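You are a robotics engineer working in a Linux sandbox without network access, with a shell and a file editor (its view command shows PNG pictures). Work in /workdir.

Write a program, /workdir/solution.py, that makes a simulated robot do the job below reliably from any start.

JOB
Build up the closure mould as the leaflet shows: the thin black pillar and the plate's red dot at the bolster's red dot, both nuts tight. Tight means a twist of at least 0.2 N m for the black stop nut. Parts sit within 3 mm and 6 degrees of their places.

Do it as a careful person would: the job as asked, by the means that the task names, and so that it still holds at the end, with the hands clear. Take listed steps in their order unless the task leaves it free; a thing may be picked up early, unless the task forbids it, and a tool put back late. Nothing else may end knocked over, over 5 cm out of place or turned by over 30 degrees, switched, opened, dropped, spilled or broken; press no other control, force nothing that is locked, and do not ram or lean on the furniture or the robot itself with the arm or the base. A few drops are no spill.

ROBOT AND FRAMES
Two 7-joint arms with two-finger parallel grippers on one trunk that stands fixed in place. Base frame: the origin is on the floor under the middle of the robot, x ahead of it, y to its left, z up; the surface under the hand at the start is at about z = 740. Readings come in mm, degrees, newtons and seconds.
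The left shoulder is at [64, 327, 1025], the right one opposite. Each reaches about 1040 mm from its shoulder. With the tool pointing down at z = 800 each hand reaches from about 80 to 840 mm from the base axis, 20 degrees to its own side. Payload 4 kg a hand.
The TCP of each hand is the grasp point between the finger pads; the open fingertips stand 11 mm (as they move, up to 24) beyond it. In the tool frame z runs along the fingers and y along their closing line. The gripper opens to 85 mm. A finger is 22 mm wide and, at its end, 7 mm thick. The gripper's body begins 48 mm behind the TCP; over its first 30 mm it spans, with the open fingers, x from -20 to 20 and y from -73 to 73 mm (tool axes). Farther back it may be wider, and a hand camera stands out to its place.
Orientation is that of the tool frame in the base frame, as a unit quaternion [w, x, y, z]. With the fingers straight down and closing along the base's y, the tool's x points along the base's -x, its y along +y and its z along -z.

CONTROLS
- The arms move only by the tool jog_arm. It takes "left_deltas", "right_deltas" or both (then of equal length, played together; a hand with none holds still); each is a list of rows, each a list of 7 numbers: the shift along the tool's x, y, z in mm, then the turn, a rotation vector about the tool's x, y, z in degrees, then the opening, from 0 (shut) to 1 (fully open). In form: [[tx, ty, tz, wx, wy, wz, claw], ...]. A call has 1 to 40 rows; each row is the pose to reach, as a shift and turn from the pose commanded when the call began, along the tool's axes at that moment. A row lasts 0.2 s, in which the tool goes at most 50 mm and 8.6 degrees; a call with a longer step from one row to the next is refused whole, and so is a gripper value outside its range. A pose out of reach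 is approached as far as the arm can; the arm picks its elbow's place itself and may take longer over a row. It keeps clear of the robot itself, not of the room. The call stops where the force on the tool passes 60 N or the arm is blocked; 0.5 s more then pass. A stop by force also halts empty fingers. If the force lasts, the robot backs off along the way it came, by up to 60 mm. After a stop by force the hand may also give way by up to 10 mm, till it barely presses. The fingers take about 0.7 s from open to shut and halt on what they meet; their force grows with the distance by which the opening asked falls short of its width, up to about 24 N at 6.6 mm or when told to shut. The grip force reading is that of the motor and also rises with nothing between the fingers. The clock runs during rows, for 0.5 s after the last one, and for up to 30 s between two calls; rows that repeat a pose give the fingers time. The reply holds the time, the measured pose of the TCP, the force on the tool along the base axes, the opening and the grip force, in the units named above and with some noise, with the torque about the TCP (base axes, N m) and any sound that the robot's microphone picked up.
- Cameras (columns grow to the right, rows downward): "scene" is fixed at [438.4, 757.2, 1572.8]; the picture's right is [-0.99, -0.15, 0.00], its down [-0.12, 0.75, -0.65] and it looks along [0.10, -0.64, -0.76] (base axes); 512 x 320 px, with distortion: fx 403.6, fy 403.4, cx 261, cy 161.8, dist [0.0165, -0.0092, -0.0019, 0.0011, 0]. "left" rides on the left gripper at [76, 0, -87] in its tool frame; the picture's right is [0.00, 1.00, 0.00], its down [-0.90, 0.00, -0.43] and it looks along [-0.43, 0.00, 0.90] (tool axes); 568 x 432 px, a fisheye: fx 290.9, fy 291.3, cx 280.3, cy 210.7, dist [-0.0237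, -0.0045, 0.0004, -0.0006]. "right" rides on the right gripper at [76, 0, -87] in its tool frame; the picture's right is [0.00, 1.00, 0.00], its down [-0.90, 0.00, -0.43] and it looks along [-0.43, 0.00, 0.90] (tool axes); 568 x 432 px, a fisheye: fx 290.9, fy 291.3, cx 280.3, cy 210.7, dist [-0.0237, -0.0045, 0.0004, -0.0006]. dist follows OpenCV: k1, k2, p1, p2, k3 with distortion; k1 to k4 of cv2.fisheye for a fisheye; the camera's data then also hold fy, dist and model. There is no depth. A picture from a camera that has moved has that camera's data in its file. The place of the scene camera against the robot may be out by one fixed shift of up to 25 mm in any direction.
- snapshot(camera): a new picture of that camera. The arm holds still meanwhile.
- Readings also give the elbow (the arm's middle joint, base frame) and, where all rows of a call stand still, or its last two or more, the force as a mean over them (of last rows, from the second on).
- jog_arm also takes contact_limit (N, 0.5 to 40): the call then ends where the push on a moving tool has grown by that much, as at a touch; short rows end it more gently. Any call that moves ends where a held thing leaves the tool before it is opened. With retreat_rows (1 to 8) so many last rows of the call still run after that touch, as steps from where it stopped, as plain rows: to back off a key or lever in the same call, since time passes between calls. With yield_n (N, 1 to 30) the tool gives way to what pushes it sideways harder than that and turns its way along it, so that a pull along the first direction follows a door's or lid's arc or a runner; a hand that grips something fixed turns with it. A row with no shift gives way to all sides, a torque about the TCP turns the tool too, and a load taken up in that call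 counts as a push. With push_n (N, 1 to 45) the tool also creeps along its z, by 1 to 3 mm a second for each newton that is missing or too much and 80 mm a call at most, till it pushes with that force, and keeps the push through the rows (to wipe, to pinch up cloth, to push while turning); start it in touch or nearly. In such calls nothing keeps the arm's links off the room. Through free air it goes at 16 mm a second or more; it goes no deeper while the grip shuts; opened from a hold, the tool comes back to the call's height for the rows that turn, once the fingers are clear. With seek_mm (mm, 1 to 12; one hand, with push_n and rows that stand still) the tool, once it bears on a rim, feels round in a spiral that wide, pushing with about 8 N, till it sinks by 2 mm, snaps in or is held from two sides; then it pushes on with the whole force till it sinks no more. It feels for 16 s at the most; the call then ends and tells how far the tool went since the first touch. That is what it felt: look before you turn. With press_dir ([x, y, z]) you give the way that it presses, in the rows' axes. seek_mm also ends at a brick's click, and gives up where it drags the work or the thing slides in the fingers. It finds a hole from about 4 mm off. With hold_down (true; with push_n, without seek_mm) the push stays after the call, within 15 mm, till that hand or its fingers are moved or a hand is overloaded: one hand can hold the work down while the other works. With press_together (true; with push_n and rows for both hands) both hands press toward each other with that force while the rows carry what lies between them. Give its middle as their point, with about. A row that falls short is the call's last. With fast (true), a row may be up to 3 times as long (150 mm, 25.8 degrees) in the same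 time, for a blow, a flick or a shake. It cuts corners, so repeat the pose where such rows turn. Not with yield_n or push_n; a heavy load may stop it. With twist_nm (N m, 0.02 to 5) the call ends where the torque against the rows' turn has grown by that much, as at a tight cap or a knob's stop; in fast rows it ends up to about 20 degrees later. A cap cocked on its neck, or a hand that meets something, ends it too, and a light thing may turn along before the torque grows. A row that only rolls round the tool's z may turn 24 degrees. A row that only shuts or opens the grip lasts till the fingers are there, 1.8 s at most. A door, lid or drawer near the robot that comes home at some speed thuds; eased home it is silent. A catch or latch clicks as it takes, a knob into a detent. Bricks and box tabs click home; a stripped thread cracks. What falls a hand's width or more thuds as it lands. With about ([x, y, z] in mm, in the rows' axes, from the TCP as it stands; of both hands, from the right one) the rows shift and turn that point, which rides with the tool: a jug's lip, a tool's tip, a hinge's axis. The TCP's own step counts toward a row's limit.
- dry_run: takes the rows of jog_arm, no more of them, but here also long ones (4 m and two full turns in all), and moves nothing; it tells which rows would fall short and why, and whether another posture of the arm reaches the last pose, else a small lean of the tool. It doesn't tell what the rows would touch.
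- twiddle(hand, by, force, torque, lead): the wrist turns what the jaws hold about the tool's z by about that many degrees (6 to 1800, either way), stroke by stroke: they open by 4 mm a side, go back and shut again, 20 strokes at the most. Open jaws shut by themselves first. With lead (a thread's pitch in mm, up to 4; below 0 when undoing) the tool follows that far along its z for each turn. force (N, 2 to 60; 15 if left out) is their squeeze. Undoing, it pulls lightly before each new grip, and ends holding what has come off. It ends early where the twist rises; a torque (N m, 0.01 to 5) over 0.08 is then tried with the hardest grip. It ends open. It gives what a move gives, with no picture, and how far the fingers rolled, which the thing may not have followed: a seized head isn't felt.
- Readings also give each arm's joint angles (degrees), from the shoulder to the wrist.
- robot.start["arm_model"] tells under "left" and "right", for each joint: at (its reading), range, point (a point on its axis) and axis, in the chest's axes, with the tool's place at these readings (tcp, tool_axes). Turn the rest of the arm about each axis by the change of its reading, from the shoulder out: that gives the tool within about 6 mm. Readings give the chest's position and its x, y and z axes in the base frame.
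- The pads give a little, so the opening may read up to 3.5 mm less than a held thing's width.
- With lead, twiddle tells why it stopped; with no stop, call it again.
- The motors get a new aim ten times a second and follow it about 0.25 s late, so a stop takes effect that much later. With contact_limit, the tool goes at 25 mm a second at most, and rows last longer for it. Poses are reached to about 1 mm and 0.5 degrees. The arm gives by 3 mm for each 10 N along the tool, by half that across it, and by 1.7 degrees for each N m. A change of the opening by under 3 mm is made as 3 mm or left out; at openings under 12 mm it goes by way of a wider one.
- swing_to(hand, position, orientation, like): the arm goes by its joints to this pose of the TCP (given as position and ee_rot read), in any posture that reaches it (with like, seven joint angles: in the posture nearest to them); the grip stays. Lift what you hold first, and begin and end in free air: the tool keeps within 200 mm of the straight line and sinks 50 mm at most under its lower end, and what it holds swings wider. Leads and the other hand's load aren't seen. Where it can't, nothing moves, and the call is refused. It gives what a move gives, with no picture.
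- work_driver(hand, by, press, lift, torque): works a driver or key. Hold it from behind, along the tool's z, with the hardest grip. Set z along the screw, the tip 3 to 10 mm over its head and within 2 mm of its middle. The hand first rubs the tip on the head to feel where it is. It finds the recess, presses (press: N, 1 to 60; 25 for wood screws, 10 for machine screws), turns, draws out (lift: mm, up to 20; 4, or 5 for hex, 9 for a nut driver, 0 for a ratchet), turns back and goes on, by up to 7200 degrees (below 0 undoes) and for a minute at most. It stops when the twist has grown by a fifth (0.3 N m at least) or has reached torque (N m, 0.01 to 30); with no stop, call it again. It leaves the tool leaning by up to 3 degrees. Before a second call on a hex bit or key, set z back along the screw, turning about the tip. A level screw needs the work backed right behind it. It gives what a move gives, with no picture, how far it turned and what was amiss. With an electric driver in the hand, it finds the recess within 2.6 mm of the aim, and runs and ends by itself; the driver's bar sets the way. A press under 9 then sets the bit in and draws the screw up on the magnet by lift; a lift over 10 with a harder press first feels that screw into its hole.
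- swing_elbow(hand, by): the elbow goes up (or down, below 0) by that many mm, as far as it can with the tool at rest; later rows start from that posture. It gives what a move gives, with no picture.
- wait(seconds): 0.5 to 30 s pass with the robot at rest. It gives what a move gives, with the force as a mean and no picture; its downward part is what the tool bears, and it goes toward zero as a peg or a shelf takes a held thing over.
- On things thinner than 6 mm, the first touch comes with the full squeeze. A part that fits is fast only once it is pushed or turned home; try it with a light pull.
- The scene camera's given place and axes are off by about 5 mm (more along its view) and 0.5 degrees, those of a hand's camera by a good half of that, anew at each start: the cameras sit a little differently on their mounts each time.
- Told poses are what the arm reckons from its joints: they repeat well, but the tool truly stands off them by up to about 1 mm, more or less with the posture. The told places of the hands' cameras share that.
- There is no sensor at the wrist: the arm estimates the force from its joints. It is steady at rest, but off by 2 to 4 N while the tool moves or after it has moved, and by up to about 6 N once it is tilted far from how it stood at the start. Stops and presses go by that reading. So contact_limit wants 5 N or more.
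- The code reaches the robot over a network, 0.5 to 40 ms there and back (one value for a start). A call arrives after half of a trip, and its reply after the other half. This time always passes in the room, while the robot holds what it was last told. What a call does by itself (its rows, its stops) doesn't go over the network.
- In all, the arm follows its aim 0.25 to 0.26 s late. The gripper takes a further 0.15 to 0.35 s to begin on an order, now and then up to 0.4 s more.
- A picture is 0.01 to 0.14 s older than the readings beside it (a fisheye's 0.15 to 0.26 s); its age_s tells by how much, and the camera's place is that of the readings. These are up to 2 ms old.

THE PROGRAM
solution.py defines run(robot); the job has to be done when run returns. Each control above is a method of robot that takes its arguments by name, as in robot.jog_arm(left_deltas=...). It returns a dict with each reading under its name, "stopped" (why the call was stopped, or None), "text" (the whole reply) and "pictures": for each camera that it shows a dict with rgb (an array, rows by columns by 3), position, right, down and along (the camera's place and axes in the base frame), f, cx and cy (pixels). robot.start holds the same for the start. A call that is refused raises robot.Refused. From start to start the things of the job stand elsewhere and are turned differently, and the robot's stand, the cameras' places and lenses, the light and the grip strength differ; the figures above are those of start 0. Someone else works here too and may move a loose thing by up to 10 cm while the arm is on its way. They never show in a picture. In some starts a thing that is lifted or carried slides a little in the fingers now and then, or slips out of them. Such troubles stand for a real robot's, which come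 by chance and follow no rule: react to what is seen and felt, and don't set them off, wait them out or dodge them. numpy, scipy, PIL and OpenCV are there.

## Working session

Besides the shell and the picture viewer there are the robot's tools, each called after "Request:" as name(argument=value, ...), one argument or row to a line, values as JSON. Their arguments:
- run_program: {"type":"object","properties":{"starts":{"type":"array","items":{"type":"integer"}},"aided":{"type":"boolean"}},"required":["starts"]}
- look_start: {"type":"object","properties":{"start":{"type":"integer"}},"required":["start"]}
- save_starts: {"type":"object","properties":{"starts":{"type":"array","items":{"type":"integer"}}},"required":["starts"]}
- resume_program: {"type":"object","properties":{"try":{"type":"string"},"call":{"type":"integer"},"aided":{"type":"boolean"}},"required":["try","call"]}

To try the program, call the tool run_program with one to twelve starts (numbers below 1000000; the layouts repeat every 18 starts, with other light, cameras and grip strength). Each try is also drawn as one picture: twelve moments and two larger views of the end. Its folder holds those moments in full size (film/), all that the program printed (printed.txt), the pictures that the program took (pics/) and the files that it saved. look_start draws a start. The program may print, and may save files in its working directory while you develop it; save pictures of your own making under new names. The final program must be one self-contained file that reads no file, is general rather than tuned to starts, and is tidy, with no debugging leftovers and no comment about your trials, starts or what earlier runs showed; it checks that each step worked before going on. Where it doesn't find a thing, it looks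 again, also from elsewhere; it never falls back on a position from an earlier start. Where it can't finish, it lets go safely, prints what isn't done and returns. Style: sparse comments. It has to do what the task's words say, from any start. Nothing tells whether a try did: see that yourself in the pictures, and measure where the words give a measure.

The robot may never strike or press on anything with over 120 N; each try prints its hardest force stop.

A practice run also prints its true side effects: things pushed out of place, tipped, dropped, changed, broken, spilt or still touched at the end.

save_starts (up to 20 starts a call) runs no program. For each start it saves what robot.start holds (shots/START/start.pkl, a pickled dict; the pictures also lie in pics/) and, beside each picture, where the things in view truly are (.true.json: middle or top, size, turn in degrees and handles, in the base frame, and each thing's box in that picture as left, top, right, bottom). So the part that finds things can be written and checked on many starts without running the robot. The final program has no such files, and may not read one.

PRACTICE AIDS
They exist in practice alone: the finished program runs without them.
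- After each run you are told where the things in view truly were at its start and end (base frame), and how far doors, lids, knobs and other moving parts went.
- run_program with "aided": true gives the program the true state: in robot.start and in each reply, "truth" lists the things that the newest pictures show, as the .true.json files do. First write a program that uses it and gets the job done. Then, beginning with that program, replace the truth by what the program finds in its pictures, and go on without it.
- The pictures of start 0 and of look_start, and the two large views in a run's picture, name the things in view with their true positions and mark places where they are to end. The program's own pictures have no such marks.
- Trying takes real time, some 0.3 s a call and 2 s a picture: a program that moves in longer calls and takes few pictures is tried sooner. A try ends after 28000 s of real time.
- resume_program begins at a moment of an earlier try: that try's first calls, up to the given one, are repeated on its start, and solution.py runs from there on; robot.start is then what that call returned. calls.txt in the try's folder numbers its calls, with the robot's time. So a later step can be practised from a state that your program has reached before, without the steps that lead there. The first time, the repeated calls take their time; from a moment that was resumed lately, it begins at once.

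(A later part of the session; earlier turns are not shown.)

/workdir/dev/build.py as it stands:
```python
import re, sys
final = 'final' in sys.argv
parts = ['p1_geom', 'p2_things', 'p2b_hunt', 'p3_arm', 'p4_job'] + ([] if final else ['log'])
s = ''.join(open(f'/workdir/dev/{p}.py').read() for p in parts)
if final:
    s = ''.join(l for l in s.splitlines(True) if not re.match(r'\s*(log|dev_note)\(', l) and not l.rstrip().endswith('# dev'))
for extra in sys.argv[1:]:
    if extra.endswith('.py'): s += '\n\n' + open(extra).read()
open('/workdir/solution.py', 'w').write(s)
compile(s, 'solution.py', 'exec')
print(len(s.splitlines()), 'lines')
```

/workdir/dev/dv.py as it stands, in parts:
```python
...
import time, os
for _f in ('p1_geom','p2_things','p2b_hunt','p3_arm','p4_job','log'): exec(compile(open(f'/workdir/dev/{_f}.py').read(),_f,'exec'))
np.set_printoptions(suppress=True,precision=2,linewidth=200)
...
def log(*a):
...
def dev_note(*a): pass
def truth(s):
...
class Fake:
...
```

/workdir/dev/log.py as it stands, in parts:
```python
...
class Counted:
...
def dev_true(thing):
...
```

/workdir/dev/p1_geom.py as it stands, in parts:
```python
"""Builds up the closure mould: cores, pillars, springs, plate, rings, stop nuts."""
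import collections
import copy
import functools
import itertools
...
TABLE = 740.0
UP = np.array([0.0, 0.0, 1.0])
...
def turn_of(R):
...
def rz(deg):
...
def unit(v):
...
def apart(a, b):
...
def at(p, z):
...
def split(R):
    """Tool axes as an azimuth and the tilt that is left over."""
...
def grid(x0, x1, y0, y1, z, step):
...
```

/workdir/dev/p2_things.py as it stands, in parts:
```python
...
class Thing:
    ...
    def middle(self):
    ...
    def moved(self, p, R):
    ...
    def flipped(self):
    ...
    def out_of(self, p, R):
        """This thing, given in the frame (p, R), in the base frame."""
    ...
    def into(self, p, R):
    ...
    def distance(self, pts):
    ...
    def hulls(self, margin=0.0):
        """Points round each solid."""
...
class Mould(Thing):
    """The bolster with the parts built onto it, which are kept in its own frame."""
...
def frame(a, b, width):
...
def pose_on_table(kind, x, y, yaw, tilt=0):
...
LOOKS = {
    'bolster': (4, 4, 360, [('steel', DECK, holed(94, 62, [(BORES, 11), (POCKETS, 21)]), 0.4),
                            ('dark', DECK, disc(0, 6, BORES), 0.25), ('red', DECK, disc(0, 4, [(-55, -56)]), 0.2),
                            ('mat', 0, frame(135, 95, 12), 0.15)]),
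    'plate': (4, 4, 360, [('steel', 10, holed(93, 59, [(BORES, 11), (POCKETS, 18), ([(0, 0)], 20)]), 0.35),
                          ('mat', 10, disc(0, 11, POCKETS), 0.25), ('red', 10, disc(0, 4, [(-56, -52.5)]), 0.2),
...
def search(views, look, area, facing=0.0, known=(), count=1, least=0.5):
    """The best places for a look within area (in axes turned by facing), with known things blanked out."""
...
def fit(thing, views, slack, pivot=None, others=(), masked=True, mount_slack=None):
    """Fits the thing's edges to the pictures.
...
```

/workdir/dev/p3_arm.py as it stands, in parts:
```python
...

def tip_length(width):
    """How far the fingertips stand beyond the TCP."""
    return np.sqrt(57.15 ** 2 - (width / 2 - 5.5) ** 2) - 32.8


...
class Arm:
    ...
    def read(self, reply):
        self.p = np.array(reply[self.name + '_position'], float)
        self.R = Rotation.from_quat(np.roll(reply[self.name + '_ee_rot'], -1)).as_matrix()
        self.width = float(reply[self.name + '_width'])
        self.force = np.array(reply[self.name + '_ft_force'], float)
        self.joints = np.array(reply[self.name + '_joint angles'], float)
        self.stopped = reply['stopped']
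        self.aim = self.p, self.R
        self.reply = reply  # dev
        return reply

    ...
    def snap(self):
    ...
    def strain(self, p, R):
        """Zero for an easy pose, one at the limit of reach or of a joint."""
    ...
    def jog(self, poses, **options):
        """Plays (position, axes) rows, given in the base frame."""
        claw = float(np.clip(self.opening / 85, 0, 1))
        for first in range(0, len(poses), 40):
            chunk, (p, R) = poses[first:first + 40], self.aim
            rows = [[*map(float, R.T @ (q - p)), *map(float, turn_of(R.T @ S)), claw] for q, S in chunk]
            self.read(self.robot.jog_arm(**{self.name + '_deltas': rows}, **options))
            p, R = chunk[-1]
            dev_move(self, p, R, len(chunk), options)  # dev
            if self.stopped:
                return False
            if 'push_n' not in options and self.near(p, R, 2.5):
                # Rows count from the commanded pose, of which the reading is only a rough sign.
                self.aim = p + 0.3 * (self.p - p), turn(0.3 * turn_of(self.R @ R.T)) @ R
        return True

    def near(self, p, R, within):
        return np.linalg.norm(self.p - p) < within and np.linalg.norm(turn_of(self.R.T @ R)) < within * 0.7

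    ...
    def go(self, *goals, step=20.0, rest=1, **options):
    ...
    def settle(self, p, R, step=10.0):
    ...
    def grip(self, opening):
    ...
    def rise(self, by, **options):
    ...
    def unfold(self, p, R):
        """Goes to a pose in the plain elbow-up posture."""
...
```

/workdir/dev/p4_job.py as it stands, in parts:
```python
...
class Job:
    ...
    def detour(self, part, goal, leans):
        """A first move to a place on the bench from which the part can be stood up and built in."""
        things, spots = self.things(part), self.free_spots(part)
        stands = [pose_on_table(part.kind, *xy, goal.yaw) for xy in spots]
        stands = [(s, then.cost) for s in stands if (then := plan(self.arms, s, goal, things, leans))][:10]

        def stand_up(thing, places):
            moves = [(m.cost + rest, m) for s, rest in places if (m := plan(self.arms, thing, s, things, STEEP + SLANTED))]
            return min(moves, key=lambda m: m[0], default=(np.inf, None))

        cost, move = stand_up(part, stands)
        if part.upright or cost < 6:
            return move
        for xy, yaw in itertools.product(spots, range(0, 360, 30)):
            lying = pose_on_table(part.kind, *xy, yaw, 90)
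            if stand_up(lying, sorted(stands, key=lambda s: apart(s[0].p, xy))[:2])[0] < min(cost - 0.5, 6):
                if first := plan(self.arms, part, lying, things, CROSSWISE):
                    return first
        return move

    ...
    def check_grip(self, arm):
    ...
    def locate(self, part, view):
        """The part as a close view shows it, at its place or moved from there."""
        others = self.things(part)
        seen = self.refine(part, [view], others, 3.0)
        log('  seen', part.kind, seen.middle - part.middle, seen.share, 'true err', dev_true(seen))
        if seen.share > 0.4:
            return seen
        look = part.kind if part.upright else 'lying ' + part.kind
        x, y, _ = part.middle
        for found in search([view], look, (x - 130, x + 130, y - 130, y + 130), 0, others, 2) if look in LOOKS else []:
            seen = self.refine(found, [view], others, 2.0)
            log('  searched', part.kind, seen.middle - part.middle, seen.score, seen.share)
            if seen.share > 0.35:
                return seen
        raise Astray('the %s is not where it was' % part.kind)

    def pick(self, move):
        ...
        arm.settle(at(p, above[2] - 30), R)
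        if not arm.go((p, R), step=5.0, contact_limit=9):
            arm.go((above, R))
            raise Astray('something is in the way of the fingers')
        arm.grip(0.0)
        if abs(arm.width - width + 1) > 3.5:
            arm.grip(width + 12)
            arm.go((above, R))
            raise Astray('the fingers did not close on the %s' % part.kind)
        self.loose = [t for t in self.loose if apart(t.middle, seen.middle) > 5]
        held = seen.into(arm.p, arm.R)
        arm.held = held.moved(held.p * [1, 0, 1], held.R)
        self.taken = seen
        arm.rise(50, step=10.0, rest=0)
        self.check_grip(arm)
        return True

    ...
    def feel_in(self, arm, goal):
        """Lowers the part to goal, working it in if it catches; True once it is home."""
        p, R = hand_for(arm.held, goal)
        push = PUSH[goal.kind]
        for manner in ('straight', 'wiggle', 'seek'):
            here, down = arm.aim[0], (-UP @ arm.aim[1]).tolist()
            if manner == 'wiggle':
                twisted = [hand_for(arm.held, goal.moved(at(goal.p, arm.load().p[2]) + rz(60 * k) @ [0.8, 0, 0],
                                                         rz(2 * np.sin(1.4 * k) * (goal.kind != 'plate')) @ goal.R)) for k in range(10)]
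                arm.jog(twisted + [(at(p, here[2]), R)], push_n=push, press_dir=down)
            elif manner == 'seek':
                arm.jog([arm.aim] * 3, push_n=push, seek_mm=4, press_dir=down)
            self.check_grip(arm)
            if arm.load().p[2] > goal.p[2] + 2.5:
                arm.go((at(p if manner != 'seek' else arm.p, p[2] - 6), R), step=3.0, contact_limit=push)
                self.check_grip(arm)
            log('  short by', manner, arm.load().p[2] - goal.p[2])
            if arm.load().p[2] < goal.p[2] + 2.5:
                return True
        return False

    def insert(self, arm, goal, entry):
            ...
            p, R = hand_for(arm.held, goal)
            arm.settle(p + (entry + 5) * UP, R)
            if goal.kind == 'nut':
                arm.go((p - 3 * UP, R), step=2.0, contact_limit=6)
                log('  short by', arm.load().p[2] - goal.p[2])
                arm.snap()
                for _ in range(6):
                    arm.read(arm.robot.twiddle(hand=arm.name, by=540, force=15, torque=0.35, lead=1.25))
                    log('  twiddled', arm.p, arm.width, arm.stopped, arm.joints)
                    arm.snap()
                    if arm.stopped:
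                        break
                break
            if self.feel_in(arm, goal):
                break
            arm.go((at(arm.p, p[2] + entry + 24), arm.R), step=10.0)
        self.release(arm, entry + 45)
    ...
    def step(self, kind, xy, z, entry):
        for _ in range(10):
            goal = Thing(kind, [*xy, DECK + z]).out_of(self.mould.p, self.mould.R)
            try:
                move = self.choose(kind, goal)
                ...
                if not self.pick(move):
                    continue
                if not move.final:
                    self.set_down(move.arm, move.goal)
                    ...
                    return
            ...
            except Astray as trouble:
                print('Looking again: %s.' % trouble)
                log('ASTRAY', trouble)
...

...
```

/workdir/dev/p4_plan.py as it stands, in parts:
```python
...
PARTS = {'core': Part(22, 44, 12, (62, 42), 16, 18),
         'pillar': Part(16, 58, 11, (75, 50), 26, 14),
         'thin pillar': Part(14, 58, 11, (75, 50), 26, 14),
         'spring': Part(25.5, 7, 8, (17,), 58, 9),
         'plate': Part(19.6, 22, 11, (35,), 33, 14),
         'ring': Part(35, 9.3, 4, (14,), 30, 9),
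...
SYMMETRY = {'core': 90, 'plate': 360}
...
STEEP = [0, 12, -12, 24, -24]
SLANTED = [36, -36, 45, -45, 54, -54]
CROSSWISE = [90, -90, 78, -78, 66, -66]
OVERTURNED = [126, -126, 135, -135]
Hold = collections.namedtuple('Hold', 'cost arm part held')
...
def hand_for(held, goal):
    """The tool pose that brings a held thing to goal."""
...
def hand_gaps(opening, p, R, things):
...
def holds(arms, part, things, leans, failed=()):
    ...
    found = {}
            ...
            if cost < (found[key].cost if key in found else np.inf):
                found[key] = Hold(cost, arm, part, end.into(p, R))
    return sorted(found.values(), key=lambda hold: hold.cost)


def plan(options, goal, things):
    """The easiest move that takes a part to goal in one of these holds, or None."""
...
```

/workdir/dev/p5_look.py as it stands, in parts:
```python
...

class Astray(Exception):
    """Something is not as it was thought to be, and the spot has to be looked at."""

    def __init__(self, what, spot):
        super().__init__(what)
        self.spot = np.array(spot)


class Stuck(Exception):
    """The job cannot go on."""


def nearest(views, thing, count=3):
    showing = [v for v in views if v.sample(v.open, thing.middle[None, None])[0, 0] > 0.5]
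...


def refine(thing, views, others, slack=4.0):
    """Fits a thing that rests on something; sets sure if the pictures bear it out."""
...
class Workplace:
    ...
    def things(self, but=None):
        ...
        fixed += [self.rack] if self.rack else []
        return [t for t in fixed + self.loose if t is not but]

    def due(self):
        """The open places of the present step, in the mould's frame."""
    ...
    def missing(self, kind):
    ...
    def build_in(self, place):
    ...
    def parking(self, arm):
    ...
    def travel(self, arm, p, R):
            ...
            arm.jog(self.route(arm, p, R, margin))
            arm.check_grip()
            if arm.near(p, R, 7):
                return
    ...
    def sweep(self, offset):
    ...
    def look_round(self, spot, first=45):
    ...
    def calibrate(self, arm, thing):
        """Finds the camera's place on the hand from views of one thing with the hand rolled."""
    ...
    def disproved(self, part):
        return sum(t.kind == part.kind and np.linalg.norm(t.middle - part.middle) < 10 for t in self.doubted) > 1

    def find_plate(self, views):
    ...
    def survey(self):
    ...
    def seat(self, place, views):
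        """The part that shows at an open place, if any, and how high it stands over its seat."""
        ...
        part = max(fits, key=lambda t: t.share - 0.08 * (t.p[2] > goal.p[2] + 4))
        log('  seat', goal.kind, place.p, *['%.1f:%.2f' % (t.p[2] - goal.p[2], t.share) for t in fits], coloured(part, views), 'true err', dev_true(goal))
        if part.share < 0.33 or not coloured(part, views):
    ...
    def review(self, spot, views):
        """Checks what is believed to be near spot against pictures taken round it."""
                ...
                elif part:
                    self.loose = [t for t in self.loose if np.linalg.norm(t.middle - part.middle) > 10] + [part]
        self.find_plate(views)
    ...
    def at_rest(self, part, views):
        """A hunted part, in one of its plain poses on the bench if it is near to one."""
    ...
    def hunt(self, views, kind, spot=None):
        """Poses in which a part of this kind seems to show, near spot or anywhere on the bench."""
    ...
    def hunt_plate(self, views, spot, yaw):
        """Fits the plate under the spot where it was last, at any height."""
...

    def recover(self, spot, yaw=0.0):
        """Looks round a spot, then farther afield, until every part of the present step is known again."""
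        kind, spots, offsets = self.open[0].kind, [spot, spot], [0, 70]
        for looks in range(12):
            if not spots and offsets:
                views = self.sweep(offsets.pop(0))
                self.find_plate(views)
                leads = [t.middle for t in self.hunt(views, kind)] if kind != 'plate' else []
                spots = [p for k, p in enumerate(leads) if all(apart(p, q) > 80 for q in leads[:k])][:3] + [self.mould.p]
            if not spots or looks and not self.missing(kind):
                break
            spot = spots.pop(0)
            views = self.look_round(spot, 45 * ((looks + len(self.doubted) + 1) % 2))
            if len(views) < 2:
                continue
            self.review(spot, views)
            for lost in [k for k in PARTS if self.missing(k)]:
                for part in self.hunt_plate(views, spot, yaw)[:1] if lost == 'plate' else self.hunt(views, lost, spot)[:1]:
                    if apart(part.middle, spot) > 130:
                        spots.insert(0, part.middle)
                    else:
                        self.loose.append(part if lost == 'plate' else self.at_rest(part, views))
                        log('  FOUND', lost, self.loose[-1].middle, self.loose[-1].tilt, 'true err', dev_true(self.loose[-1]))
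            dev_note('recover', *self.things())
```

```bash
cd /workdir/dev
python - <<'E'
s=open('p1_geom.py').read()
s=s.replace("import collections\n","import collections\nimport contextlib\n")
open('p1_geom.py','w').write(s)

s=open('p5_look.py').read()
a=s.index('class Astray'); b=s.index('def nearest')
s=s[:a]+s[b:]
s=s.replace("""        return [t for t in fixed + self.loose if t is not but]
""","""        return without(fixed + self.loose, but) if but else fixed + self.loose
""")
s=s.replace("""def nearest(views""",'''def without(things, thing, within=1.0):
    return [t for t in things if t.kind != thing.kind or np.linalg.norm(t.middle - thing.middle) > within]


def nearest(views''')
s=s.replace("self.loose = [t for t in self.loose if np.linalg.norm(t.middle - part.middle) > 10] + [part]","self.loose = without(self.loose, part, 10) + [part]")
s=s.replace("        return sum(t.kind == part.kind and np.linalg.norm(t.middle - part.middle) < 10 for t in self.doubted) > 1","        return len(self.doubted) - len(without(self.doubted, part, 10)) > 1")
s=s.replace("            arm.check_grip()\n","")
a=s.index('    def recover(')
s=s[:a]+'''    def recover(self, spot, yaw=0.0):
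        """Looks round a spot, then farther afield, until every part of the present step is known again."""
        kind, spots, offsets = self.open[0].kind, [spot, spot], [0, 70]
        for looks in range(12):
            if not spots and not offsets:
                return
            if not spots:
                views = self.sweep(offsets.pop(0))
                self.find_plate(views)
                leads = [t.middle for t in self.hunt(views, kind)] if kind != 'plate' else []
                spots = [p for k, p in enumerate(leads) if all(apart(p, q) > 80 for q in leads[:k])][:3] + [self.mould.p]
            spot, leads = spots.pop(0), []
            views = self.look_round(spot, 45 * ((looks + len(self.doubted) + 1) % 2))
            if len(views) < 2:
                continue
            self.review(spot, views)
            for lost in [k for k in PARTS if self.missing(k)]:
                for part in self.hunt_plate(views, spot, yaw)[:1] if lost == 'plate' else self.hunt(views, lost, spot)[:1]:
                    if apart(part.middle, spot) > 130:
                        leads.append(part.middle)
                    else:
                        self.loose.append(part if lost == 'plate' else self.at_rest(part, views))
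                        log('  FOUND', lost, self.loose[-1].middle, self.loose[-1].tilt, 'true err', dev_true(self.loose[-1]))
            dev_note('recover', *self.things())
            if not leads and not self.missing(kind):
                return
            spots = leads + spots
'''
open('p5_look.py','w').write(s)

s=open('p4_plan.py').read()
s=s.replace("found[key] = Hold(cost, arm, part, end.into(p, R))","found[key] = Hold(cost, arm, end, end.into(p, R))")
open('p4_plan.py','w').write(s)

s=open('p3_arm.py').read()
s=s.replace('''def tip_length(width):''','''class Astray(Exception):
    """Something is not as it was thought to be, and the spot has to be looked at."""

    def __init__(self, what, spot, yaw=0.0):
        super().__init__(what)
        self.spot, self.yaw = np.array(spot), yaw


class Stuck(Exception):
    """The job cannot go on."""


def tip_length(width):''')
s=s.replace('''            if self.stopped:
                return False
''','''            stopped = self.stopped
            self.check_grip()
            if stopped:
                return False
''')
s=s.replace('''    def near(self, p, R, within):''','''    def check_grip(self):
        if self.held and 'left the tool' in (self.stopped or ''):
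            self.read(self.robot.wait(seconds=0.8))
        if self.held and self.width < PARTS[self.held.kind].width - 6:
            load, self.held = self.load(), None
            log('DROPPED', load.kind, load.middle)
            self.rise(50, step=12.0)
            raise Astray('the %s slipped out of the fingers' % load.kind, load.middle, load.yaw)

    def near(self, p, R, within):''')
s=s.replace('''        self.stopped = reply['stopped']
''','''        self.stopped = reply.get('stopped')
''')
open('p3_arm.py','w').write(s)

for f in ('build.py','dv.py'):
    s=open(f).read()
    s=s.replace("'p4_job'","'p4_plan', 'p5_look', 'p6_job'"); open(f,'w').write(s)
E
mv p4_job.py old3_p4.py
cat > p6_job.py <<'E'


# ---------------------------------------------------------------- the job

PITCH = 1.25
TWIST = 0.35


class Job(Workplace):
    def __init__(self, robot):
        super().__init__(robot)
        self.robot = robot
        self.failed = []

    # ------------------------------------------------------------ choosing the next move

    def free_spots(self, part):
        near, _, right, left = self.bench
        pts = grid(near + 70, near + 330, right + 90, left - 90, TABLE, 15).reshape(-1, 3) @ rz(self.facing).T
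        room = np.min([t.distance(pts) for t in self.things(part)], 0) - part.size
        cost = np.linalg.norm(pts - self.mould.p, axis=1) + 0.3 * np.linalg.norm(pts - part.p, axis=1)
        spots = []
        for k in np.argsort(cost - 4 * np.minimum(room, 70)):
            if room[k] > 18 and len(spots) < 24 and all(apart(pts[k], s) > 60 for s in spots):
                spots.append(pts[k, :2])
        return spots

    def holds(self, part, leans, things):
        return holds(self.arms, part, things, leans, self.failed)

    def detour(self, part, goal, leans):
        """A first move to a place on the bench from which the part can be stood up and built in."""
        things, spots = self.things(part), self.free_spots(part)
        stands = (pose_on_table(part.kind, *xy, goal.yaw) for xy in spots)
        stands = ((s, then.cost) for s in stands if (then := plan(self.holds(s, leans, things), goal, things)))
        stands = list(itertools.islice(stands, 10))

        def stand_up(thing, places):
            options = self.holds(thing, STEEP + SLANTED, things)
            moves = [(m.cost + rest, m) for s, rest in places if (m := plan(options, s, things))]
            return min(moves, key=lambda m: m[0], default=(np.inf, None))

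        cost, move = stand_up(part, stands)
        if part.upright or cost < 7 or part.kind not in LYING:
            return move
        options = self.holds(part, CROSSWISE + OVERTURNED + SLANTED, things)
        layings = []
        for xy, yaw in itertools.product(spots, range(0, 360, 30)):
            lying = pose_on_table(part.kind, *xy, yaw, LYING[part.kind])
            if len(layings) < 6 and (first := plan(options, lying, things)):
                then = stand_up(lying, sorted(stands, key=lambda s: apart(s[0].p, xy))[:2])[0]
                layings += [(first.cost + then, first)] if then < min(cost - 0.5, 8) else []
        return min(layings, key=lambda m: m[0], default=(0, move))[1]

    def choose(self):
        """The next move of the present step, and the place in the mould if it ends there."""
        kind, places = self.open[0].kind, self.due()
        parts = sorted((t for t in self.loose if t.kind == kind), key=lambda t: (not t.upright, apart(t.p, self.mould.p)))
        for part in parts:
            if self.mould.distance(at(part.middle, TABLE + 20)) < 5:
                parts = [part]
                places.sort(key=lambda place: apart(self.mould.place(place.p), part.middle))
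                break
        for place, leans in itertools.product(places, [[0]] if kind == 'nut' else [STEEP, STEEP + SLANTED]):
            goal = place.out_of(self.mould.p, self.mould.R)
            moves = [plan(self.holds(part, leans, self.things(part)), goal, self.things(part)) for part in parts]
            if any(moves):
                return min(filter(None, moves), key=lambda m: m.cost + 0.3 * (m.arm is not self.busy)), place
            for part in parts:
                if move := self.detour(part, goal, leans):
                    return move, None
        self.reject(parts[0], 'there is no way to take the %s to its place')

    def reject(self, part, why):
        self.loose = without(self.loose, part)
        self.doubted.append(part)
        raise Astray(why % part.kind, part.middle, part.yaw)

    # ------------------------------------------------------------ taking and putting down

    def locate(self, part, view):
        """The part as a close view shows it, at its place or moved from there."""
        others = self.things(part)
        seen = refine(part, [view], others, 3.0)
        log('  seen', part.kind, seen.middle - part.middle, seen.share, 'true err', dev_true(seen))
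        look, (x, y, _) = part.kind if part.upright else 'lying ' + part.kind, part.middle
        if seen.share < 0.42 and look in LOOKS and part.middle[2] < TABLE + 45:
            for found in search([view], look, (x - 130, x + 130, y - 130, y + 130), 0, others, 2):
                found = refine(found, [view], others, 2.0)
                log('  searched', part.kind, found.middle - part.middle, found.score, found.share)
                if found.score + 0.7 * found.share > 0.9 and found.share > seen.share - 0.1:
                    return found
        if not seen.sure:
            self.reject(part, 'the %s is not where it was')
        return seen

    def hover(self, arm, part, p, R):
        """A place over the grasp from which the part is in sight, and the opening to have there."""
        width, top, things = PARTS[part.kind].width, np.vstack(part.hulls())[:, 2].max(), self.things()
        options = []
        for opening, z in itertools.product((width + 30, width + 12), np.arange(75, 140, 5) + top):
            q = at(p - 0.5 * (z - p[2]) * R[:, 2], z)
            options.append((min(hand_gaps(opening, q, R, things).min(), 22) - 50 * max(arm.strain(q, R) - 1, 0), q, opening))
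        return max(options, key=lambda o: o[0])[1:]

    def pick(self, move):
        """Looks at the part from close by and takes hold of it; False if the move has to be planned anew."""
        arm, part, width = move.arm, move.part, PARTS[move.part.kind].width
        if not arm.mount.any():
            self.calibrate(arm, part)
        p, R = hand_for(move.held, part)
        above, arm.opening = self.hover(arm, part, p, R)
        self.travel(arm, above, R)
        seen = self.locate(part, arm.snap())
        dev_note('seen', seen)
        if seen.tilt < 4:
            seen = seen.moved(seen.middle - seen.height / 2 * UP, rz(seen.yaw))
        self.loose = without(self.loose, part) + [seen]
        if apart(seen.middle, part.middle) > 12 or np.linalg.norm(turn_of(part.R.T @ seen.R)) > 15:
            return False
        p, R = hand_for(move.held, seen)
        roomy = hand_gaps(width + 20, p, R, self.things(seen)).min(initial=99, where=np.arange(1) < 1) > 6
        arm.opening = width + (20 if roomy else 12)
        arm.settle(at(p, above[2] - 30), R)
        reached = arm.go((p, R), step=5.0, contact_limit=9)
        if reached:
            arm.grip(0.0)
        if reached and abs(arm.width - width + 0.5) < 3.3:
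            held = move.held.out_of(p, R).into(arm.p, arm.R)
            arm.held, self.loose = held.moved(held.p - held.middle * [0, 1, 0], held.R), without(self.loose, seen)
            return True
        overturned = seen.kind == 'ring' and seen.upright and abs(arm.width - 29.7) < 2
        if reached:
            arm.grip(width + 12)
        arm.go((at(arm.p, above[2]), R))
        if overturned:
            self.loose[-1] = seen.flipped()
            return False
        self.failed.append((p, R))
        self.reject(seen, 'the fingers did not close on the %s' if reached else 'the way down to the %s is not free')

    def inspect_load(self, arm, view):
        """Measures how the part sits in the fingers; True if it has slid."""
        load, half = arm.load(), arm.width / 2 + 7.5
        tip = tip_length(arm.width)
        fingers = [Thing('finger', [0, y, tip - 60]).out_of(arm.p, arm.R) for y in (-half, half)]
        axes = np.column_stack([unit(np.cross(arm.R[:, 1], load.R[:, 2])), arm.R[:, 1], load.R[:, 2]])
        pivot = arm.p + (tip - PARTS[load.kind].hold) * arm.R[:, 2], axes
        spin = 1.5 * (load.kind in SYMMETRY)
        firm, slid = (fit(load, [view], slack, pivot, fingers, masked=False)[0]
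                      for slack in ([1.0, 0.4, 1.0, 0.3, 1.0, spin], [3.0, 0.4, 4.0, 0.3, 6.0, 4 * spin]))
        seen = slid if slid.share > firm.share + 0.08 else firm
        log('  in hand', load.kind, *[x for t in (firm, slid) for x in ((t.middle - load.middle) @ axes, turn_of(t.R @ load.R.T) @ axes, t.share)], 'SLID' * (seen is slid), 'true err', dev_true(seen))
        dev_note('hand', load, seen)
        if seen.share < 0.3:
            return False
        arm.held = seen.into(arm.p, arm.R)
        return seen is slid

    def carry(self, arm, goal, height):
        """Brings the load to a height over goal; returns the picture that it was last checked in."""
        for _ in range(3):
            p, R = hand_for(arm.held, goal)
            self.travel(arm, p + height * UP, R)
            view = arm.snap()
            if not self.inspect_load(arm, view):
                break
        return view

    def release(self, arm, rise):
        part, arm.held = arm.load(), None
        arm.grip(PARTS[part.kind].width + 8)
        arm.rise(rise, step=15.0, rest=2)
        return part

    def set_down(self, arm, goal):
        self.carry(arm, goal, 45)
        p, R = hand_for(arm.held, goal)
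        arm.go((p + 11 * UP, R), step=5.0, contact_limit=9)
        for limit in (5, 8):
            if arm.p[2] > p[2] + 2.5:
                arm.go((p - 7 * UP, R), step=1.3, contact_limit=limit)
        log('  set down', arm.p - p)
        part = self.release(arm, 55)
        self.loose.append(goal.moved(at(part.p, goal.p[2]), goal.R))

    def put_aside(self, arm):
        """Frees the hand by putting its load on the bench; returns where that is."""
        load, things = arm.load(), self.things()
        poses = [(0, 0)] + [(yaw, LYING[load.kind]) for yaw in range(0, 360, 30) if load.kind in LYING]
        for (yaw, tilt), xy in itertools.product(poses, self.free_spots(load)):
            goal = pose_on_table(load.kind, *xy, yaw if tilt else load.yaw, tilt)
            if move := plan([Hold(0, arm, load, arm.held)], goal, things):
                self.set_down(arm, move.goal)
                return self.loose.pop()
        arm.go((at(arm.p, TABLE), arm.R), step=4.0, contact_limit=6)
        return self.release(arm, 70)

    # ------------------------------------------------------------ building in

    def line_up(self, arm, seat):
        """Brings the load just over its seat, by a picture that shows both; returns the seat in the base frame."""
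        entry = PARTS[seat.kind].entry
        view = self.carry(arm, seat.out_of(self.mould.p, self.mould.R), entry + 24)
        mould = fit(self.mould, [view], [1, 1, 0.5, 0, 0, 0.3], others=[arm.load()])[0]
        log('  mould', mould.p - self.mould.p, mould.yaw - self.mould.yaw, mould.share)
        dev_note('mould', mould)
        goal = seat.out_of(mould.p, mould.R)
        p, R = hand_for(arm.held, goal)
        if hand_gaps(round(arm.width), p, R, self.things()).min() < -1.5 or goal.kind == 'nut' and R[2, 2] > -0.998:
            raise Astray('the %s sits askew in the fingers' % goal.kind, goal.p)
        arm.settle(p + (entry + 5) * UP, R)
        return goal

    def feel_in(self, arm, goal):
        """Lowers the part to goal, working it in if it catches; returns how far it stays short."""
        p, R = hand_for(arm.held, goal)
        push = PARTS[goal.kind].push
        for manner in ('straight', 'wiggle', 'seek'):
            here, down = arm.aim[0], (-UP @ arm.aim[1]).tolist()
            if manner == 'wiggle':
                base, twist = at(goal.p, arm.load().p[2]), 0.5 if goal.kind == 'plate' else 2
                poses = [goal.moved(base + 0.8 * rz(60 * k)[:, 0], rz(twist * np.sin(1.4 * k)) @ goal.R) for k in range(10)]
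                arm.jog([hand_for(arm.held, pose) for pose in poses] + [(at(p, here[2]), R)], push_n=push, press_dir=down)
            elif manner == 'seek':
                arm.jog([arm.aim] * 3, push_n=push, seek_mm=4, press_dir=down)
            if arm.load().p[2] > goal.p[2] + 2.5:
                arm.go((at(arm.p if manner == 'seek' else p, p[2] - 6), R), step=3.0, contact_limit=push)
            short = arm.load().p[2] - goal.p[2]
            log('  short by', manner, short)
            if short < 2.5:
                break
        return short

    def insert(self, arm, seat):
        entry = PARTS[seat.kind].entry
        for tolerance in (2.5, 4.0, 7.0):
            goal = self.line_up(arm, seat)
            short = self.feel_in(arm, goal)
            if short < tolerance:
                self.release(arm, entry + 45)
                return
            arm.rise(entry + 24 - short, step=8.0)
        raise Astray('the %s does not go in' % seat.kind, goal.p)

    def screw_on(self, arm, seat):
        """Turns the nut down its stud until the twist is reached."""
        if apart(arm.load().p, self.mould.place(seat.p)) > 4:
            p, R = hand_for(arm.held, self.line_up(arm, seat))
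            arm.go((p + UP, R), step=2.0, contact_limit=6)
            log('  short by', arm.p[2] - p[2])
        nut, arm.held = arm.load(), None
        arm.opening = PARTS['nut'].width + 14
        for by in (1800, 900, 900, 900):
            arm.read(self.robot.twiddle(hand=arm.name, by=by, force=15, torque=TWIST, lead=PITCH))
            log('  twiddled', arm.p, arm.width, arm.stopped, arm.joints)
            if arm.stopped:
                break
        tight = 'torque asked' in (arm.stopped or '')
        arm.rise(55, step=15.0, rest=2)
        if not tight:
            raise Astray('the nut did not come tight', nut.middle)

    def make_move(self):
        if not any(t.kind == self.open[0].kind for t in self.loose):
            raise Astray('no %s is at hand' % self.open[0].kind, self.mould.p)
        move, place = self.choose()
        arm, kind = move.arm, move.part.kind
        log('MOVE', kind, arm.name, move.part.middle, 'tilt', move.part.tilt, 'to', move.goal.p, move.goal.tilt, 'cost', move.cost, 'final', place is not None, 'pick', *split(hand_for(move.held, move.part)[1]), 'put', *split(hand_for(move.held, move.goal)[1]))
        if not self.pick(move):
            return
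        if not (place and kind == 'nut' and apart(arm.load().p, move.goal.p) <= 4):
            arm.rise(50, step=10.0, rest=0)
        if place is None:
            self.set_down(arm, move.goal)
            return
        (self.screw_on if kind == 'nut' else self.insert)(arm, move.goal.into(self.mould.p, self.mould.R))
        high = self.seat(place, [arm.snap()])[1]
        if high > 4 and self.seat(place, self.look_round(move.goal.p))[1] > 3:
            raise Astray('the %s does not show in its place' % kind, move.goal.p)
        self.build_in(place)

    def clear_hands(self):
        """Puts down whatever is held; returns where to look for it."""
        for arm in self.arms:
            if arm.held:
                try:
                    part = self.put_aside(arm)
                    return part.middle, part.yaw
                except Astray as trouble:
                    return trouble.spot, trouble.yaw
        return None

    def work(self):
        for arm in self.arms:
            arm.unfold(*self.parking(arm))
        self.survey()
        moves = 0
        while self.open:
            left = len(self.open)
            try:
                self.make_move()
            except Astray as trouble:
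                print('Looking again: %s.' % trouble)
                log('ASTRAY', trouble)
                self.recover(*(self.clear_hands() or (trouble.spot, trouble.yaw)))
                if self.open and not any(t.kind == self.open[0].kind for t in self.loose):
                    if not self.doubted:
                        raise Stuck('a %s is not to be found' % self.open[0].kind)
                    self.doubted = []
            moves = moves + 1 if len(self.open) == left else 0
            if moves > 14:
                raise Stuck('a %s cannot be brought into its place' % self.open[0].kind)

    def withdraw(self):
        self.clear_hands()
        if self.busy:
            with contextlib.suppress(Astray):
                self.travel(self.busy, *self.parking(self.busy))


def run(robot):
    robot = Counted(robot)  # dev
    job = Job(robot)
    try:
        job.work()
    except (Stuck, robot.Refused) as reason:
        left = collections.Counter(place.kind for place in job.open)
        print('Stopped: %s. Not built in: %s.' % (reason, ', '.join('%d %s' % (n, kind) for kind, n in left.items())))
    else:
        print('The mould is built up and both nuts are tight.')
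    job.withdraw()
E
python - <<'E'
s=open('/workdir/dev/p6_job.py').read()
s=s.replace("roomy = hand_gaps(width + 20, p, R, self.things(seen)).min(initial=99, where=np.arange(1) < 1) > 6","roomy = hand_gaps(width + 20, p, R, self.things(seen))[1:].min(initial=99) > 6")
open('/workdir/dev/p6_job.py','w').write(s)
E
cat > t7.py <<'E'
from dv import *
import sys, dv
dv.VERBOSE=False
def world(s):
    W=pickle.load(open(f'world{s}.pkl','rb')); j=Job(Fake(s)); j.facing,j.bench=W.pop()
    for t in [Thing(*w) for w in W]:
        if t.kind=='bolster': j.mould=Mould(t)
        elif t.kind in('rack','leaflet'): setattr(j,t.kind,t)
        else: j.loose.append(t)
    return j
def play(j,n=99):
    out=[]; left=len(j.open)
    while j.open and len(out)<40 and left-len(j.open)<n:
        kind=j.open[0].kind
        try: m,place=j.choose()
        except Astray as e: out.append('STUCK '+kind); j.open.pop(0); continue
        j.busy=m.arm
        R=hand_for(m.held,m.part)[1]; S=hand_for(m.held,m.goal)[1]
        out.append(f"{kind[:2]}{m.arm.name[0].upper()}{m.cost:.1f}"+(f"/{-split(R)[1][1]:.0f},{-split(S)[1][1]:.0f}" if min(-R[2,2],-S[2,2])<.999 else '')+('' if place else '>'))
        j.loose=without(j.loose,m.part)
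        if place: j.build_in(place)
        else: j.loose.append(m.goal)
    return out
if __name__=='__main__':
    for s in map(int,sys.argv[1:]):
        T0=time.time(); print(s,*play(world(s)),round(time.time()-T0))
E
export OMP_NUM_THREADS=1 OPENBLAS_NUM_THREADS=1; python t7.py 0 2 3 & python t7.py 9 11 16; wait
```

```text
0 coL0.0 coL0.1 coL0.6 coL0.8/12,12 piL0.2 piL0.7/12,12 piL0.7/12,12 thL0.3 spL0.2 spL0.5 spL1.2/12,12 spR0.2 plR1.3/12,12 riL1.2 riL1.5 riL2.4/12,12 riR1.5 nuL2.0> nuL3.4/-36,54> nuL0.0 nuL3.3/-36,54> nuR0.1 6
2 coL0.7/12,12 coL1.1/12,12 coL1.7/24,24 coR0.8 piL1.0/12,12 piL2.2/24,24 piL1.0/12,12 thL0.5 spL0.2 spL1.6/12,12 spR1.2/12,12 spR6.4/45,45> spR0.2 plR0.9/12,12 riR2.4/12,12 riR2.8/12,12 riR2.6/12,12 riR1.4 nuR3.5/36,-54> nuL0.7 nuL0.2> nuL3.0/-36,54> nuR0.2 7
3 coR0.0 coR0.0 coR0.1 coR0.3 piR0.0 piR0.0 piR0.4 thR0.0 spR0.3 spR0.9 spR0.9/-12,-12 spR2.8/-12,-12 plR0.2 riR1.5 riR2.0 riR2.2 riR2.6/-12,-12 nuR4.2/-36,54> nuR0.0 nuR3.6/36,-54> nuR0.0 5
9 coL0.0 coL0.2 coL0.7 coL0.7/12,12 piL0.0 piL0.0 piL0.0 thL0.0 spL0.2 spL1.0 spL1.1/12,12 spL1.7/12,12 plL5.2/45,45> plL0.2 riL1.2 riL1.3 riL2.2/24,24> riL1.2 riL2.1/24,24> riL1.3 nuL0.6> nuL3.4/-36,54> nuL0.0 nuL3.7/-45,45> nuL0.0 7
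11 coL0.0 coL0.1 coL0.8/12,12 STUCK core piL0.0 piL0.8/12,12 piL0.1 thL0.0 spR0.3 spR0.2 spR0.4 spR0.9/-12,-12 plR0.1 riR1.2 riR1.3 riR1.4 riL1.7 nuR0.2> nuR3.4/-36,54> nuR0.0 nuL3.2/-36,54> nuR0.0 9
16 coL0.0 coR0.0 coL0.8/12,12 STUCK core piL0.4 piL1.8/24,24 piL0.7/12,12 thL0.0 spR0.3 spR0.4 spR0.8 spR0.9 plR0.2 riR1.3 riR1.2 riR1.3 riR1.6 nuR3.5/-36,54> nuL0.0 nuL3.5/-36,54> nuR0.0 8
```

```bash
cd /workdir/dev; cat > t27.py <<'E'
from t7 import *
for s in (11,16):
    j=world(s); play(j,3)
    c=[t for t in j.loose if t.kind=='core'][0]
    print(s,c.p,'leaflet',j.leaflet.p,j.leaflet.yaw,[(t.kind,round(float(t.distance(c.middle)))) for t in j.things(c) if t.distance(c.middle)<120])
    print([t['centre'] for t in truth(s) if t['name']=='mould core'])
    for leans in (STEEP,SLANTED):
        H=j.holds(c,leans,j.things(c)); print(len(H),[(round(h.cost,1),h.arm.name) for h in H[:5]])
    H=j.holds(c,STEEP+SLANTED,[t for t in j.things(c) if t.kind!='stand']); print('no stand',len(H),[(round(h.cost,1),h.arm.name) for h in H[:5]])
E
python t27.py
```

```text
11 [798.98 210.83 740.  ] leaflet [736.  12. 740.] -87.0 [('leaflet', 42), ('stand', 33)]
[[453.0, 415.0, 776.0], [753.0, 266.0, 776.0], [535.0, 315.0, 776.0], [424.0, -137.0, 776.0]]
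0 []
0 []
no stand 0 []
16 [851.48 101.65 739.99] leaflet [ 779.55 -122.29  740.  ] -91.0 [('leaflet', 40), ('stand', 35)]
[[556.0, 214.0, 776.0], [844.0, 125.0, 776.0], [435.0, -108.0, 776.0], [581.0, 369.0, 776.0]]
0 []
0 []
no stand 0 []
```

Request:
look_start(
  start=11,
)

```text
time_s: 0.0
left_position: [493.0, 387.9, 1018.5]
left_ee_rot: [0.001, 0.001, 1.0, 0.001]
left_ft_force: [0.0, 0.0, 0.0]
left_ft_torque: [0.0, 0.0, 0.0]
left_width: 85.1
left_finger_force: 0.1
left_joint angles: [37.0, 31.0, 71.8, 90.2, -29.7, 80.5, -142.6]
left_elbow: [242.8, 205.2, 1383.1]
right_position: [447.7, -105.2, 1040.1]
right_ee_rot: [0.0, 0.001, 1.0, 0.001]
right_ft_force: [0.0, 0.0, 0.0]
right_ft_torque: [0.0, 0.0, 0.0]
right_width: 85.1
right_finger_force: 0.1
right_joint angles: [8.4, 22.9, -32.2, 82.6, 12.2, 77.9, 138.8]
right_elbow: [219.9, -313.0, 1414.1]
chest position: [0.2, 0.1, 1024.7]
chest axes: [[1.0, 0.0, 0.0], [0.0, 1.0, 0.0], [0.0, 0.0, 1.0]]
pictures: runs/010_start11/pics/000_scene.png, runs/010_start11/pics/000_right.png, runs/010_start11/pics/000_left.png
```

```bash
cd /workdir/dev; cat > ex5.py <<'E'
def _screw_on(self, arm, seat):
    p0, R = hand_for(arm.held, self.line_up(arm, seat))
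    way = rz(90 * (int(abs(self.mould.p[0]) // 50) % 4))[:, 0]
    for off in (3.5, 2.5, 1.5, 0.0):
        p = p0 + off * way
        arm.settle(p + 13 * UP, R)
        arm.go((p + UP, R), step=2.0, contact_limit=6)
        log('NUT off', off, 'touch', arm.p - p, arm.force)
        q = arm.aim[0]
        arm.jog([(q, R @ rz(8 * k)) for k in range(1, 18)], push_n=5)
        log('NUT   stroke', arm.p - p, arm.force, arm.reply[arm.name + '_ft_torque'], arm.stopped)
        q, S = arm.aim
        free = arm.go((q + 6 * UP, S), step=1.0, contact_limit=12)
        log('NUT   pull', free, arm.p - p, arm.force)
        if not free:
            arm.go((q + 1.5 * UP, S), step=1.0)
            arm.jog([(q + 1.5 * UP, R @ rz(136 - 8 * k)) for k in range(1, 28)])
            free = arm.go((q + 8 * UP, arm.aim[1]), step=1.0, contact_limit=12)
            log('NUT   undone', free, arm.p - p, arm.force)
            if not free:
                break
        self.inspect_load(arm, arm.snap())
    arm.held = None
    arm.grip(40)
    arm.rise(60)
    raise Stuck('end of test')


Job.screw_on = _screw_on
E
python build.py ex5.py
```

```text
1761 lines
```

Request:
run_program(
  starts=[11,16,9,2],
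  aided=true,
)

```text
start 11: the program ran to its end; ended at 975 s after 451 calls; force stops 0; side effects: none; picture: runs/011_start11/film.png
truly, at the start (base frame, mm): thin black pillar middle [614.0, 163.0, 787.0], turned -87.0 degrees; die spring middle [649.0, -18.0, 752.0], turned -92.0 degrees; guide pillar middle [617.0, 111.0, 787.0], turned -87.0 degrees; die spring middle [495.0, -429.0, 752.0], turned 136.0 degrees; guide pillar middle [610.0, 267.0, 787.0], turned -87.0 degrees; die spring middle [429.0, -316.0, 752.0], turned -119.0 degrees; guide pillar middle [612.0, 215.0, 787.0], turned -87.0 degrees; die spring middle [653.0, -83.0, 752.0], turned -31.0 degrees; mould core middle [453.0, 415.0, 776.0], turned -98.0 degrees; stripper ring middle [394.0, -65.0, 748.0], turned -171.0 degrees; mould core middle [753.0, 266.0, 776.0], turned -68.0 degrees; stripper ring middle [504.0, -305.0, 748.0], turned 62.0 degrees; mould core middle [535.0, 315.0, 776.0], turned -23.0 degrees; stripper ring middle [614.0, -269.0, 748.0], turned -168.0 degrees; mould core middle [424.0, -137.0, 776.0], turned 48.0 degrees; stripper ring middle [428.0, -258.0, 748.0], turned 179.0 degrees
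truly, at the end (base frame, mm): thin black pillar middle [494.0, -4.0, 808.0], turned -122.0 degrees; guide pillar middle [494.0, -156.0, 808.0], turned -133.0 degrees; die spring middle [587.0, -156.0, 804.0], turned 106.0 degrees; guide pillar middle [586.0, -156.0, 808.0], turned -84.0 degrees; die spring middle [494.0, -156.0, 804.0], turned -44.0 degrees; guide pillar middle [586.0, -4.0, 808.0], turned -102.0 degrees; die spring middle [494.0, -5.0, 804.0], turned -107.0 degrees; mould core middle [567.0, -47.0, 812.0], turned 179.0 degrees; stripper ring middle [567.0, -113.0, 827.0], turned 128.0 degrees; mould core middle [567.0, -113.0, 812.0], turned -89.0 degrees; stripper ring middle [567.0, -47.0, 827.0], turned 92.0 degrees; mould core middle [513.0, -113.0, 812.0], turned 179.0 degrees; stripper ring middle [513.0, -47.0, 827.0], turned 160.0 degrees; mould core middle [513.0, -47.0, 812.0], turned 91.0 degrees; stripper ring middle [513.0, -114.0, 827.0], turned -105.0 degrees; stripper plate middle [540.0, -80.0, 838.0], turned -90.0 degrees
Looking again: the core slipped out of the fingers.
Looking again: the fingers did not close on the core.
Looking again: the ring slipped out of the fingers.
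Looking again: the nut slipped out of the fingers.
Stopped: end of test. Not built in: 2 nut.

start 16: the program ran to its end; ended at 1177 s after 536 calls; force stops 0; side effects: none; picture: runs/011_start16/film.png
truly, at the start (base frame, mm): thin black pillar middle [654.0, 171.0, 787.0], turned -106.0 degrees; die spring middle [659.0, -213.0, 752.0], turned -173.0 degrees; guide pillar middle [639.0, 121.0, 787.0], turned -106.0 degrees; die spring middle [677.0, -297.0, 752.0], turned 17.0 degrees; guide pillar middle [683.0, 271.0, 787.0], turned -106.0 degrees; die spring middle [562.0, -282.0, 752.0], turned 82.0 degrees; guide pillar middle [669.0, 221.0, 787.0], turned -106.0 degrees; die spring middle [441.0, -370.0, 752.0], turned -61.0 degrees; mould core middle [556.0, 214.0, 776.0], turned 43.0 degrees; stripper ring middle [459.0, -35.0, 748.0], turned 84.0 degrees; mould core middle [844.0, 125.0, 776.0], turned -178.0 degrees; stripper ring middle [497.0, -138.0, 748.0], turned 21.0 degrees; mould core middle [435.0, -108.0, 776.0], turned 127.0 degrees; stripper ring middle [426.0, -177.0, 748.0], turned -6.0 degrees; mould core middle [581.0, 369.0, 776.0], turned -155.0 degrees; stripper ring middle [468.0, -513.0, 748.0], turned 161.0 degrees
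truly, at the end (base frame, mm): thin black pillar middle [544.0, -4.0, 809.0], turned -6.0 degrees; die spring middle [544.0, -156.0, 804.0], turned 96.0 degrees; guide pillar middle [636.0, -4.0, 809.0], turned -122.0 degrees; guide pillar middle [544.0, -156.0, 809.0], turned -166.0 degrees; die spring middle [545.0, -5.0, 804.0], turned 37.0 degrees; guide pillar middle [636.0, -156.0, 808.0], turned -137.0 degrees; die spring middle [636.0, -156.0, 804.0], turned -106.0 degrees; mould core middle [617.0, -113.0, 812.0], turned 0.0 degrees; stripper ring middle [617.0, -47.0, 827.0], turned 67.0 degrees; mould core middle [563.0, -113.0, 812.0], turned -179.0 degrees; stripper ring middle [563.0, -113.0, 827.0], turned 51.0 degrees; mould core middle [617.0, -47.0, 812.0], turned 91.0 degrees; stripper ring middle [617.0, -113.0, 827.0], turned -51.0 degrees; mould core middle [563.0, -48.0, 812.0], turned -180.0 degrees; stripper ring middle [562.0, -48.0, 827.0], turned 175.0 degrees; stripper plate middle [590.0, -81.0, 838.0], turned -90.0 degrees
Looking again: the core slipped out of the fingers.
Looking again: the core does not go in.
Looking again: the thin pillar does not show in its place.
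Looking again: the thin pillar slipped out of the fingers.
Looking again: the plate slipped out of the fingers.
Looking again: the ring slipped out of the fingers.
Stopped: end of test. Not built in: 2 nut.

start 9: the program ran to its end; ended at 830 s after 415 calls; force stops 0; side effects: none; picture: runs/011_start9/film.png
truly, at the start (base frame, mm): thin black pillar middle [437.0, 686.0, 787.0], turned -27.0 degrees; die spring middle [764.0, 94.0, 752.0], turned 111.0 degrees; guide pillar middle [483.0, 662.0, 787.0], turned -27.0 degrees; die spring middle [767.0, 395.0, 752.0], turned -47.0 degrees; guide pillar middle [344.0, 733.0, 787.0], turned -27.0 degrees; die spring middle [754.0, 243.0, 752.0], turned -50.0 degrees; guide pillar middle [391.0, 709.0, 787.0], turned -27.0 degrees; die spring middle [710.0, 310.0, 752.0], turned -167.0 degrees; mould core middle [309.0, 514.0, 776.0], turned -104.0 degrees; stripper ring middle [587.0, 267.0, 748.0], turned -92.0 degrees; mould core middle [298.0, 619.0, 776.0], turned -132.0 degrees; stripper ring middle [869.0, 238.0, 748.0], turned -104.0 degrees; mould core middle [502.0, 548.0, 776.0], turned 18.0 degrees; stripper ring middle [705.0, 155.0, 748.0], turned 121.0 degrees; mould core middle [757.0, 489.0, 776.0], turned -22.0 degrees; stripper ring middle [816.0, 70.0, 748.0], turned 125.0 degrees
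truly, at the end (base frame, mm): thin black pillar middle [529.0, 453.0, 809.0], turned -58.0 degrees; die spring middle [701.0, 410.0, 804.0], turned 96.0 degrees; guide pillar middle [636.0, 345.0, 808.0], turned -68.0 degrees; die spring middle [636.0, 345.0, 804.0], turned -6.0 degrees; guide pillar middle [701.0, 410.0, 808.0], turned -87.0 degrees; guide pillar middle [594.0, 518.0, 808.0], turned -58.0 degrees; die spring middle [530.0, 453.0, 804.0], turned -152.0 degrees; mould core middle [658.0, 427.0, 812.0], turned -135.0 degrees; stripper ring middle [573.0, 436.0, 827.0], turned -78.0 degrees; mould core middle [611.0, 474.0, 812.0], turned -134.0 degrees; stripper ring middle [658.0, 427.0, 827.0], turned -30.0 degrees; mould core middle [573.0, 436.0, 812.0], turned 45.0 degrees; stripper ring middle [611.0, 474.0, 827.0], turned -165.0 degrees; mould core middle [620.0, 389.0, 812.0], turned -45.0 degrees; stripper ring middle [620.0, 389.0, 827.0], turned -85.0 degrees; stripper plate middle [615.0, 431.0, 838.0], turned -45.0 degrees
Looking again: the pillar slipped out of the fingers.
Looking again: the ring slipped out of the fingers.
Stopped: end of test. Not built in: 2 nut.

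start 2: the program ran to its end; ended at 1714 s after 753 calls; force stops 0; side effects: none; picture: runs/011_start2/film.png
truly, at the start (base frame, mm): thin black pillar middle [736.0, 275.0, 787.0], turned -82.0 degrees; die spring middle [552.0, -23.0, 752.0], turned 164.0 degrees; guide pillar middle [743.0, 224.0, 787.0], turned -82.0 degrees; die spring middle [595.0, -187.0, 752.0], turned -49.0 degrees; guide pillar middle [722.0, 378.0, 787.0], turned -82.0 degrees; die spring middle [969.0, -234.0, 752.0], turned -19.0 degrees; guide pillar middle [729.0, 327.0, 787.0], turned -82.0 degrees; die spring middle [675.0, -466.0, 752.0], turned -11.0 degrees; mould core middle [573.0, 441.0, 776.0], turned 17.0 degrees; stripper ring middle [623.0, -320.0, 748.0], turned 129.0 degrees; mould core middle [635.0, 163.0, 776.0], turned -142.0 degrees; stripper ring middle [618.0, -402.0, 748.0], turned 49.0 degrees; mould core middle [804.0, 53.0, 776.0], turned 165.0 degrees; stripper ring middle [643.0, -252.0, 748.0], turned -127.0 degrees; mould core middle [604.0, 20.0, 776.0], turned 40.0 degrees; stripper ring middle [578.0, -240.0, 748.0], turned -92.0 degrees
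truly, at the end (base frame, mm): thin black pillar middle [736.0, 275.0, 787.0], turned -82.0 degrees; die spring middle [552.0, -23.0, 752.0], turned 164.0 degrees; guide pillar middle [743.0, 224.0, 787.0], turned -82.0 degrees; die spring middle [595.0, -187.0, 752.0], turned -49.0 degrees; guide pillar middle [722.0, 378.0, 787.0], turned -82.0 degrees; die spring middle [969.0, -234.0, 752.0], turned -19.0 degrees; guide pillar middle [729.0, 327.0, 787.0], turned -82.0 degrees; die spring middle [675.0, -466.0, 752.0], turned -11.0 degrees; mould core middle [875.0, 307.0, 753.0], turned 121.0 degrees; stripper ring middle [623.0, -320.0, 748.0], turned 129.0 degrees; mould core middle [663.0, 3.0, 812.0], turned -180.0 degrees; stripper ring middle [618.0, -402.0, 748.0], turned 49.0 degrees; mould core middle [717.0, -63.0, 812.0], turned 180.0 degrees; stripper ring middle [643.0, -252.0, 748.0], turned -127.0 degrees; mould core middle [717.0, 2.0, 812.0], turned 0.0 degrees; stripper ring middle [578.0, -240.0, 748.0], turned -92.0 degrees
Looking again: the core slipped out of the fingers.
Looking again: there is no way to take the core to its place.
Looking again: there is no way to take the core to its place.
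Looking again: there is no way to take the core to its place.
Looking again: no core is at hand.
Looking again: there is no way to take the core to its place.
Looking again: there is no way to take the core to its place.
Looking again: no core is at hand.
Looking again: there is no way to take the core to its place.
Looking again: there is no way to take the core to its place.
Looking again: there is no way to take the core to its place.
Looking again: no core is at hand.
Looking again: there is no way to take the core to its place.
Looking again: there is no way to take the core to its place.
Looking again: there is no way to take the core to its place.
Looking again: there is no way to take the core to its place.
Stopped: a core cannot be brought into its place. Not built in: 1 core, 3 pillar, 1 thin pillar, 4 spring, 1 plate, 4 ring, 2 nut.
```

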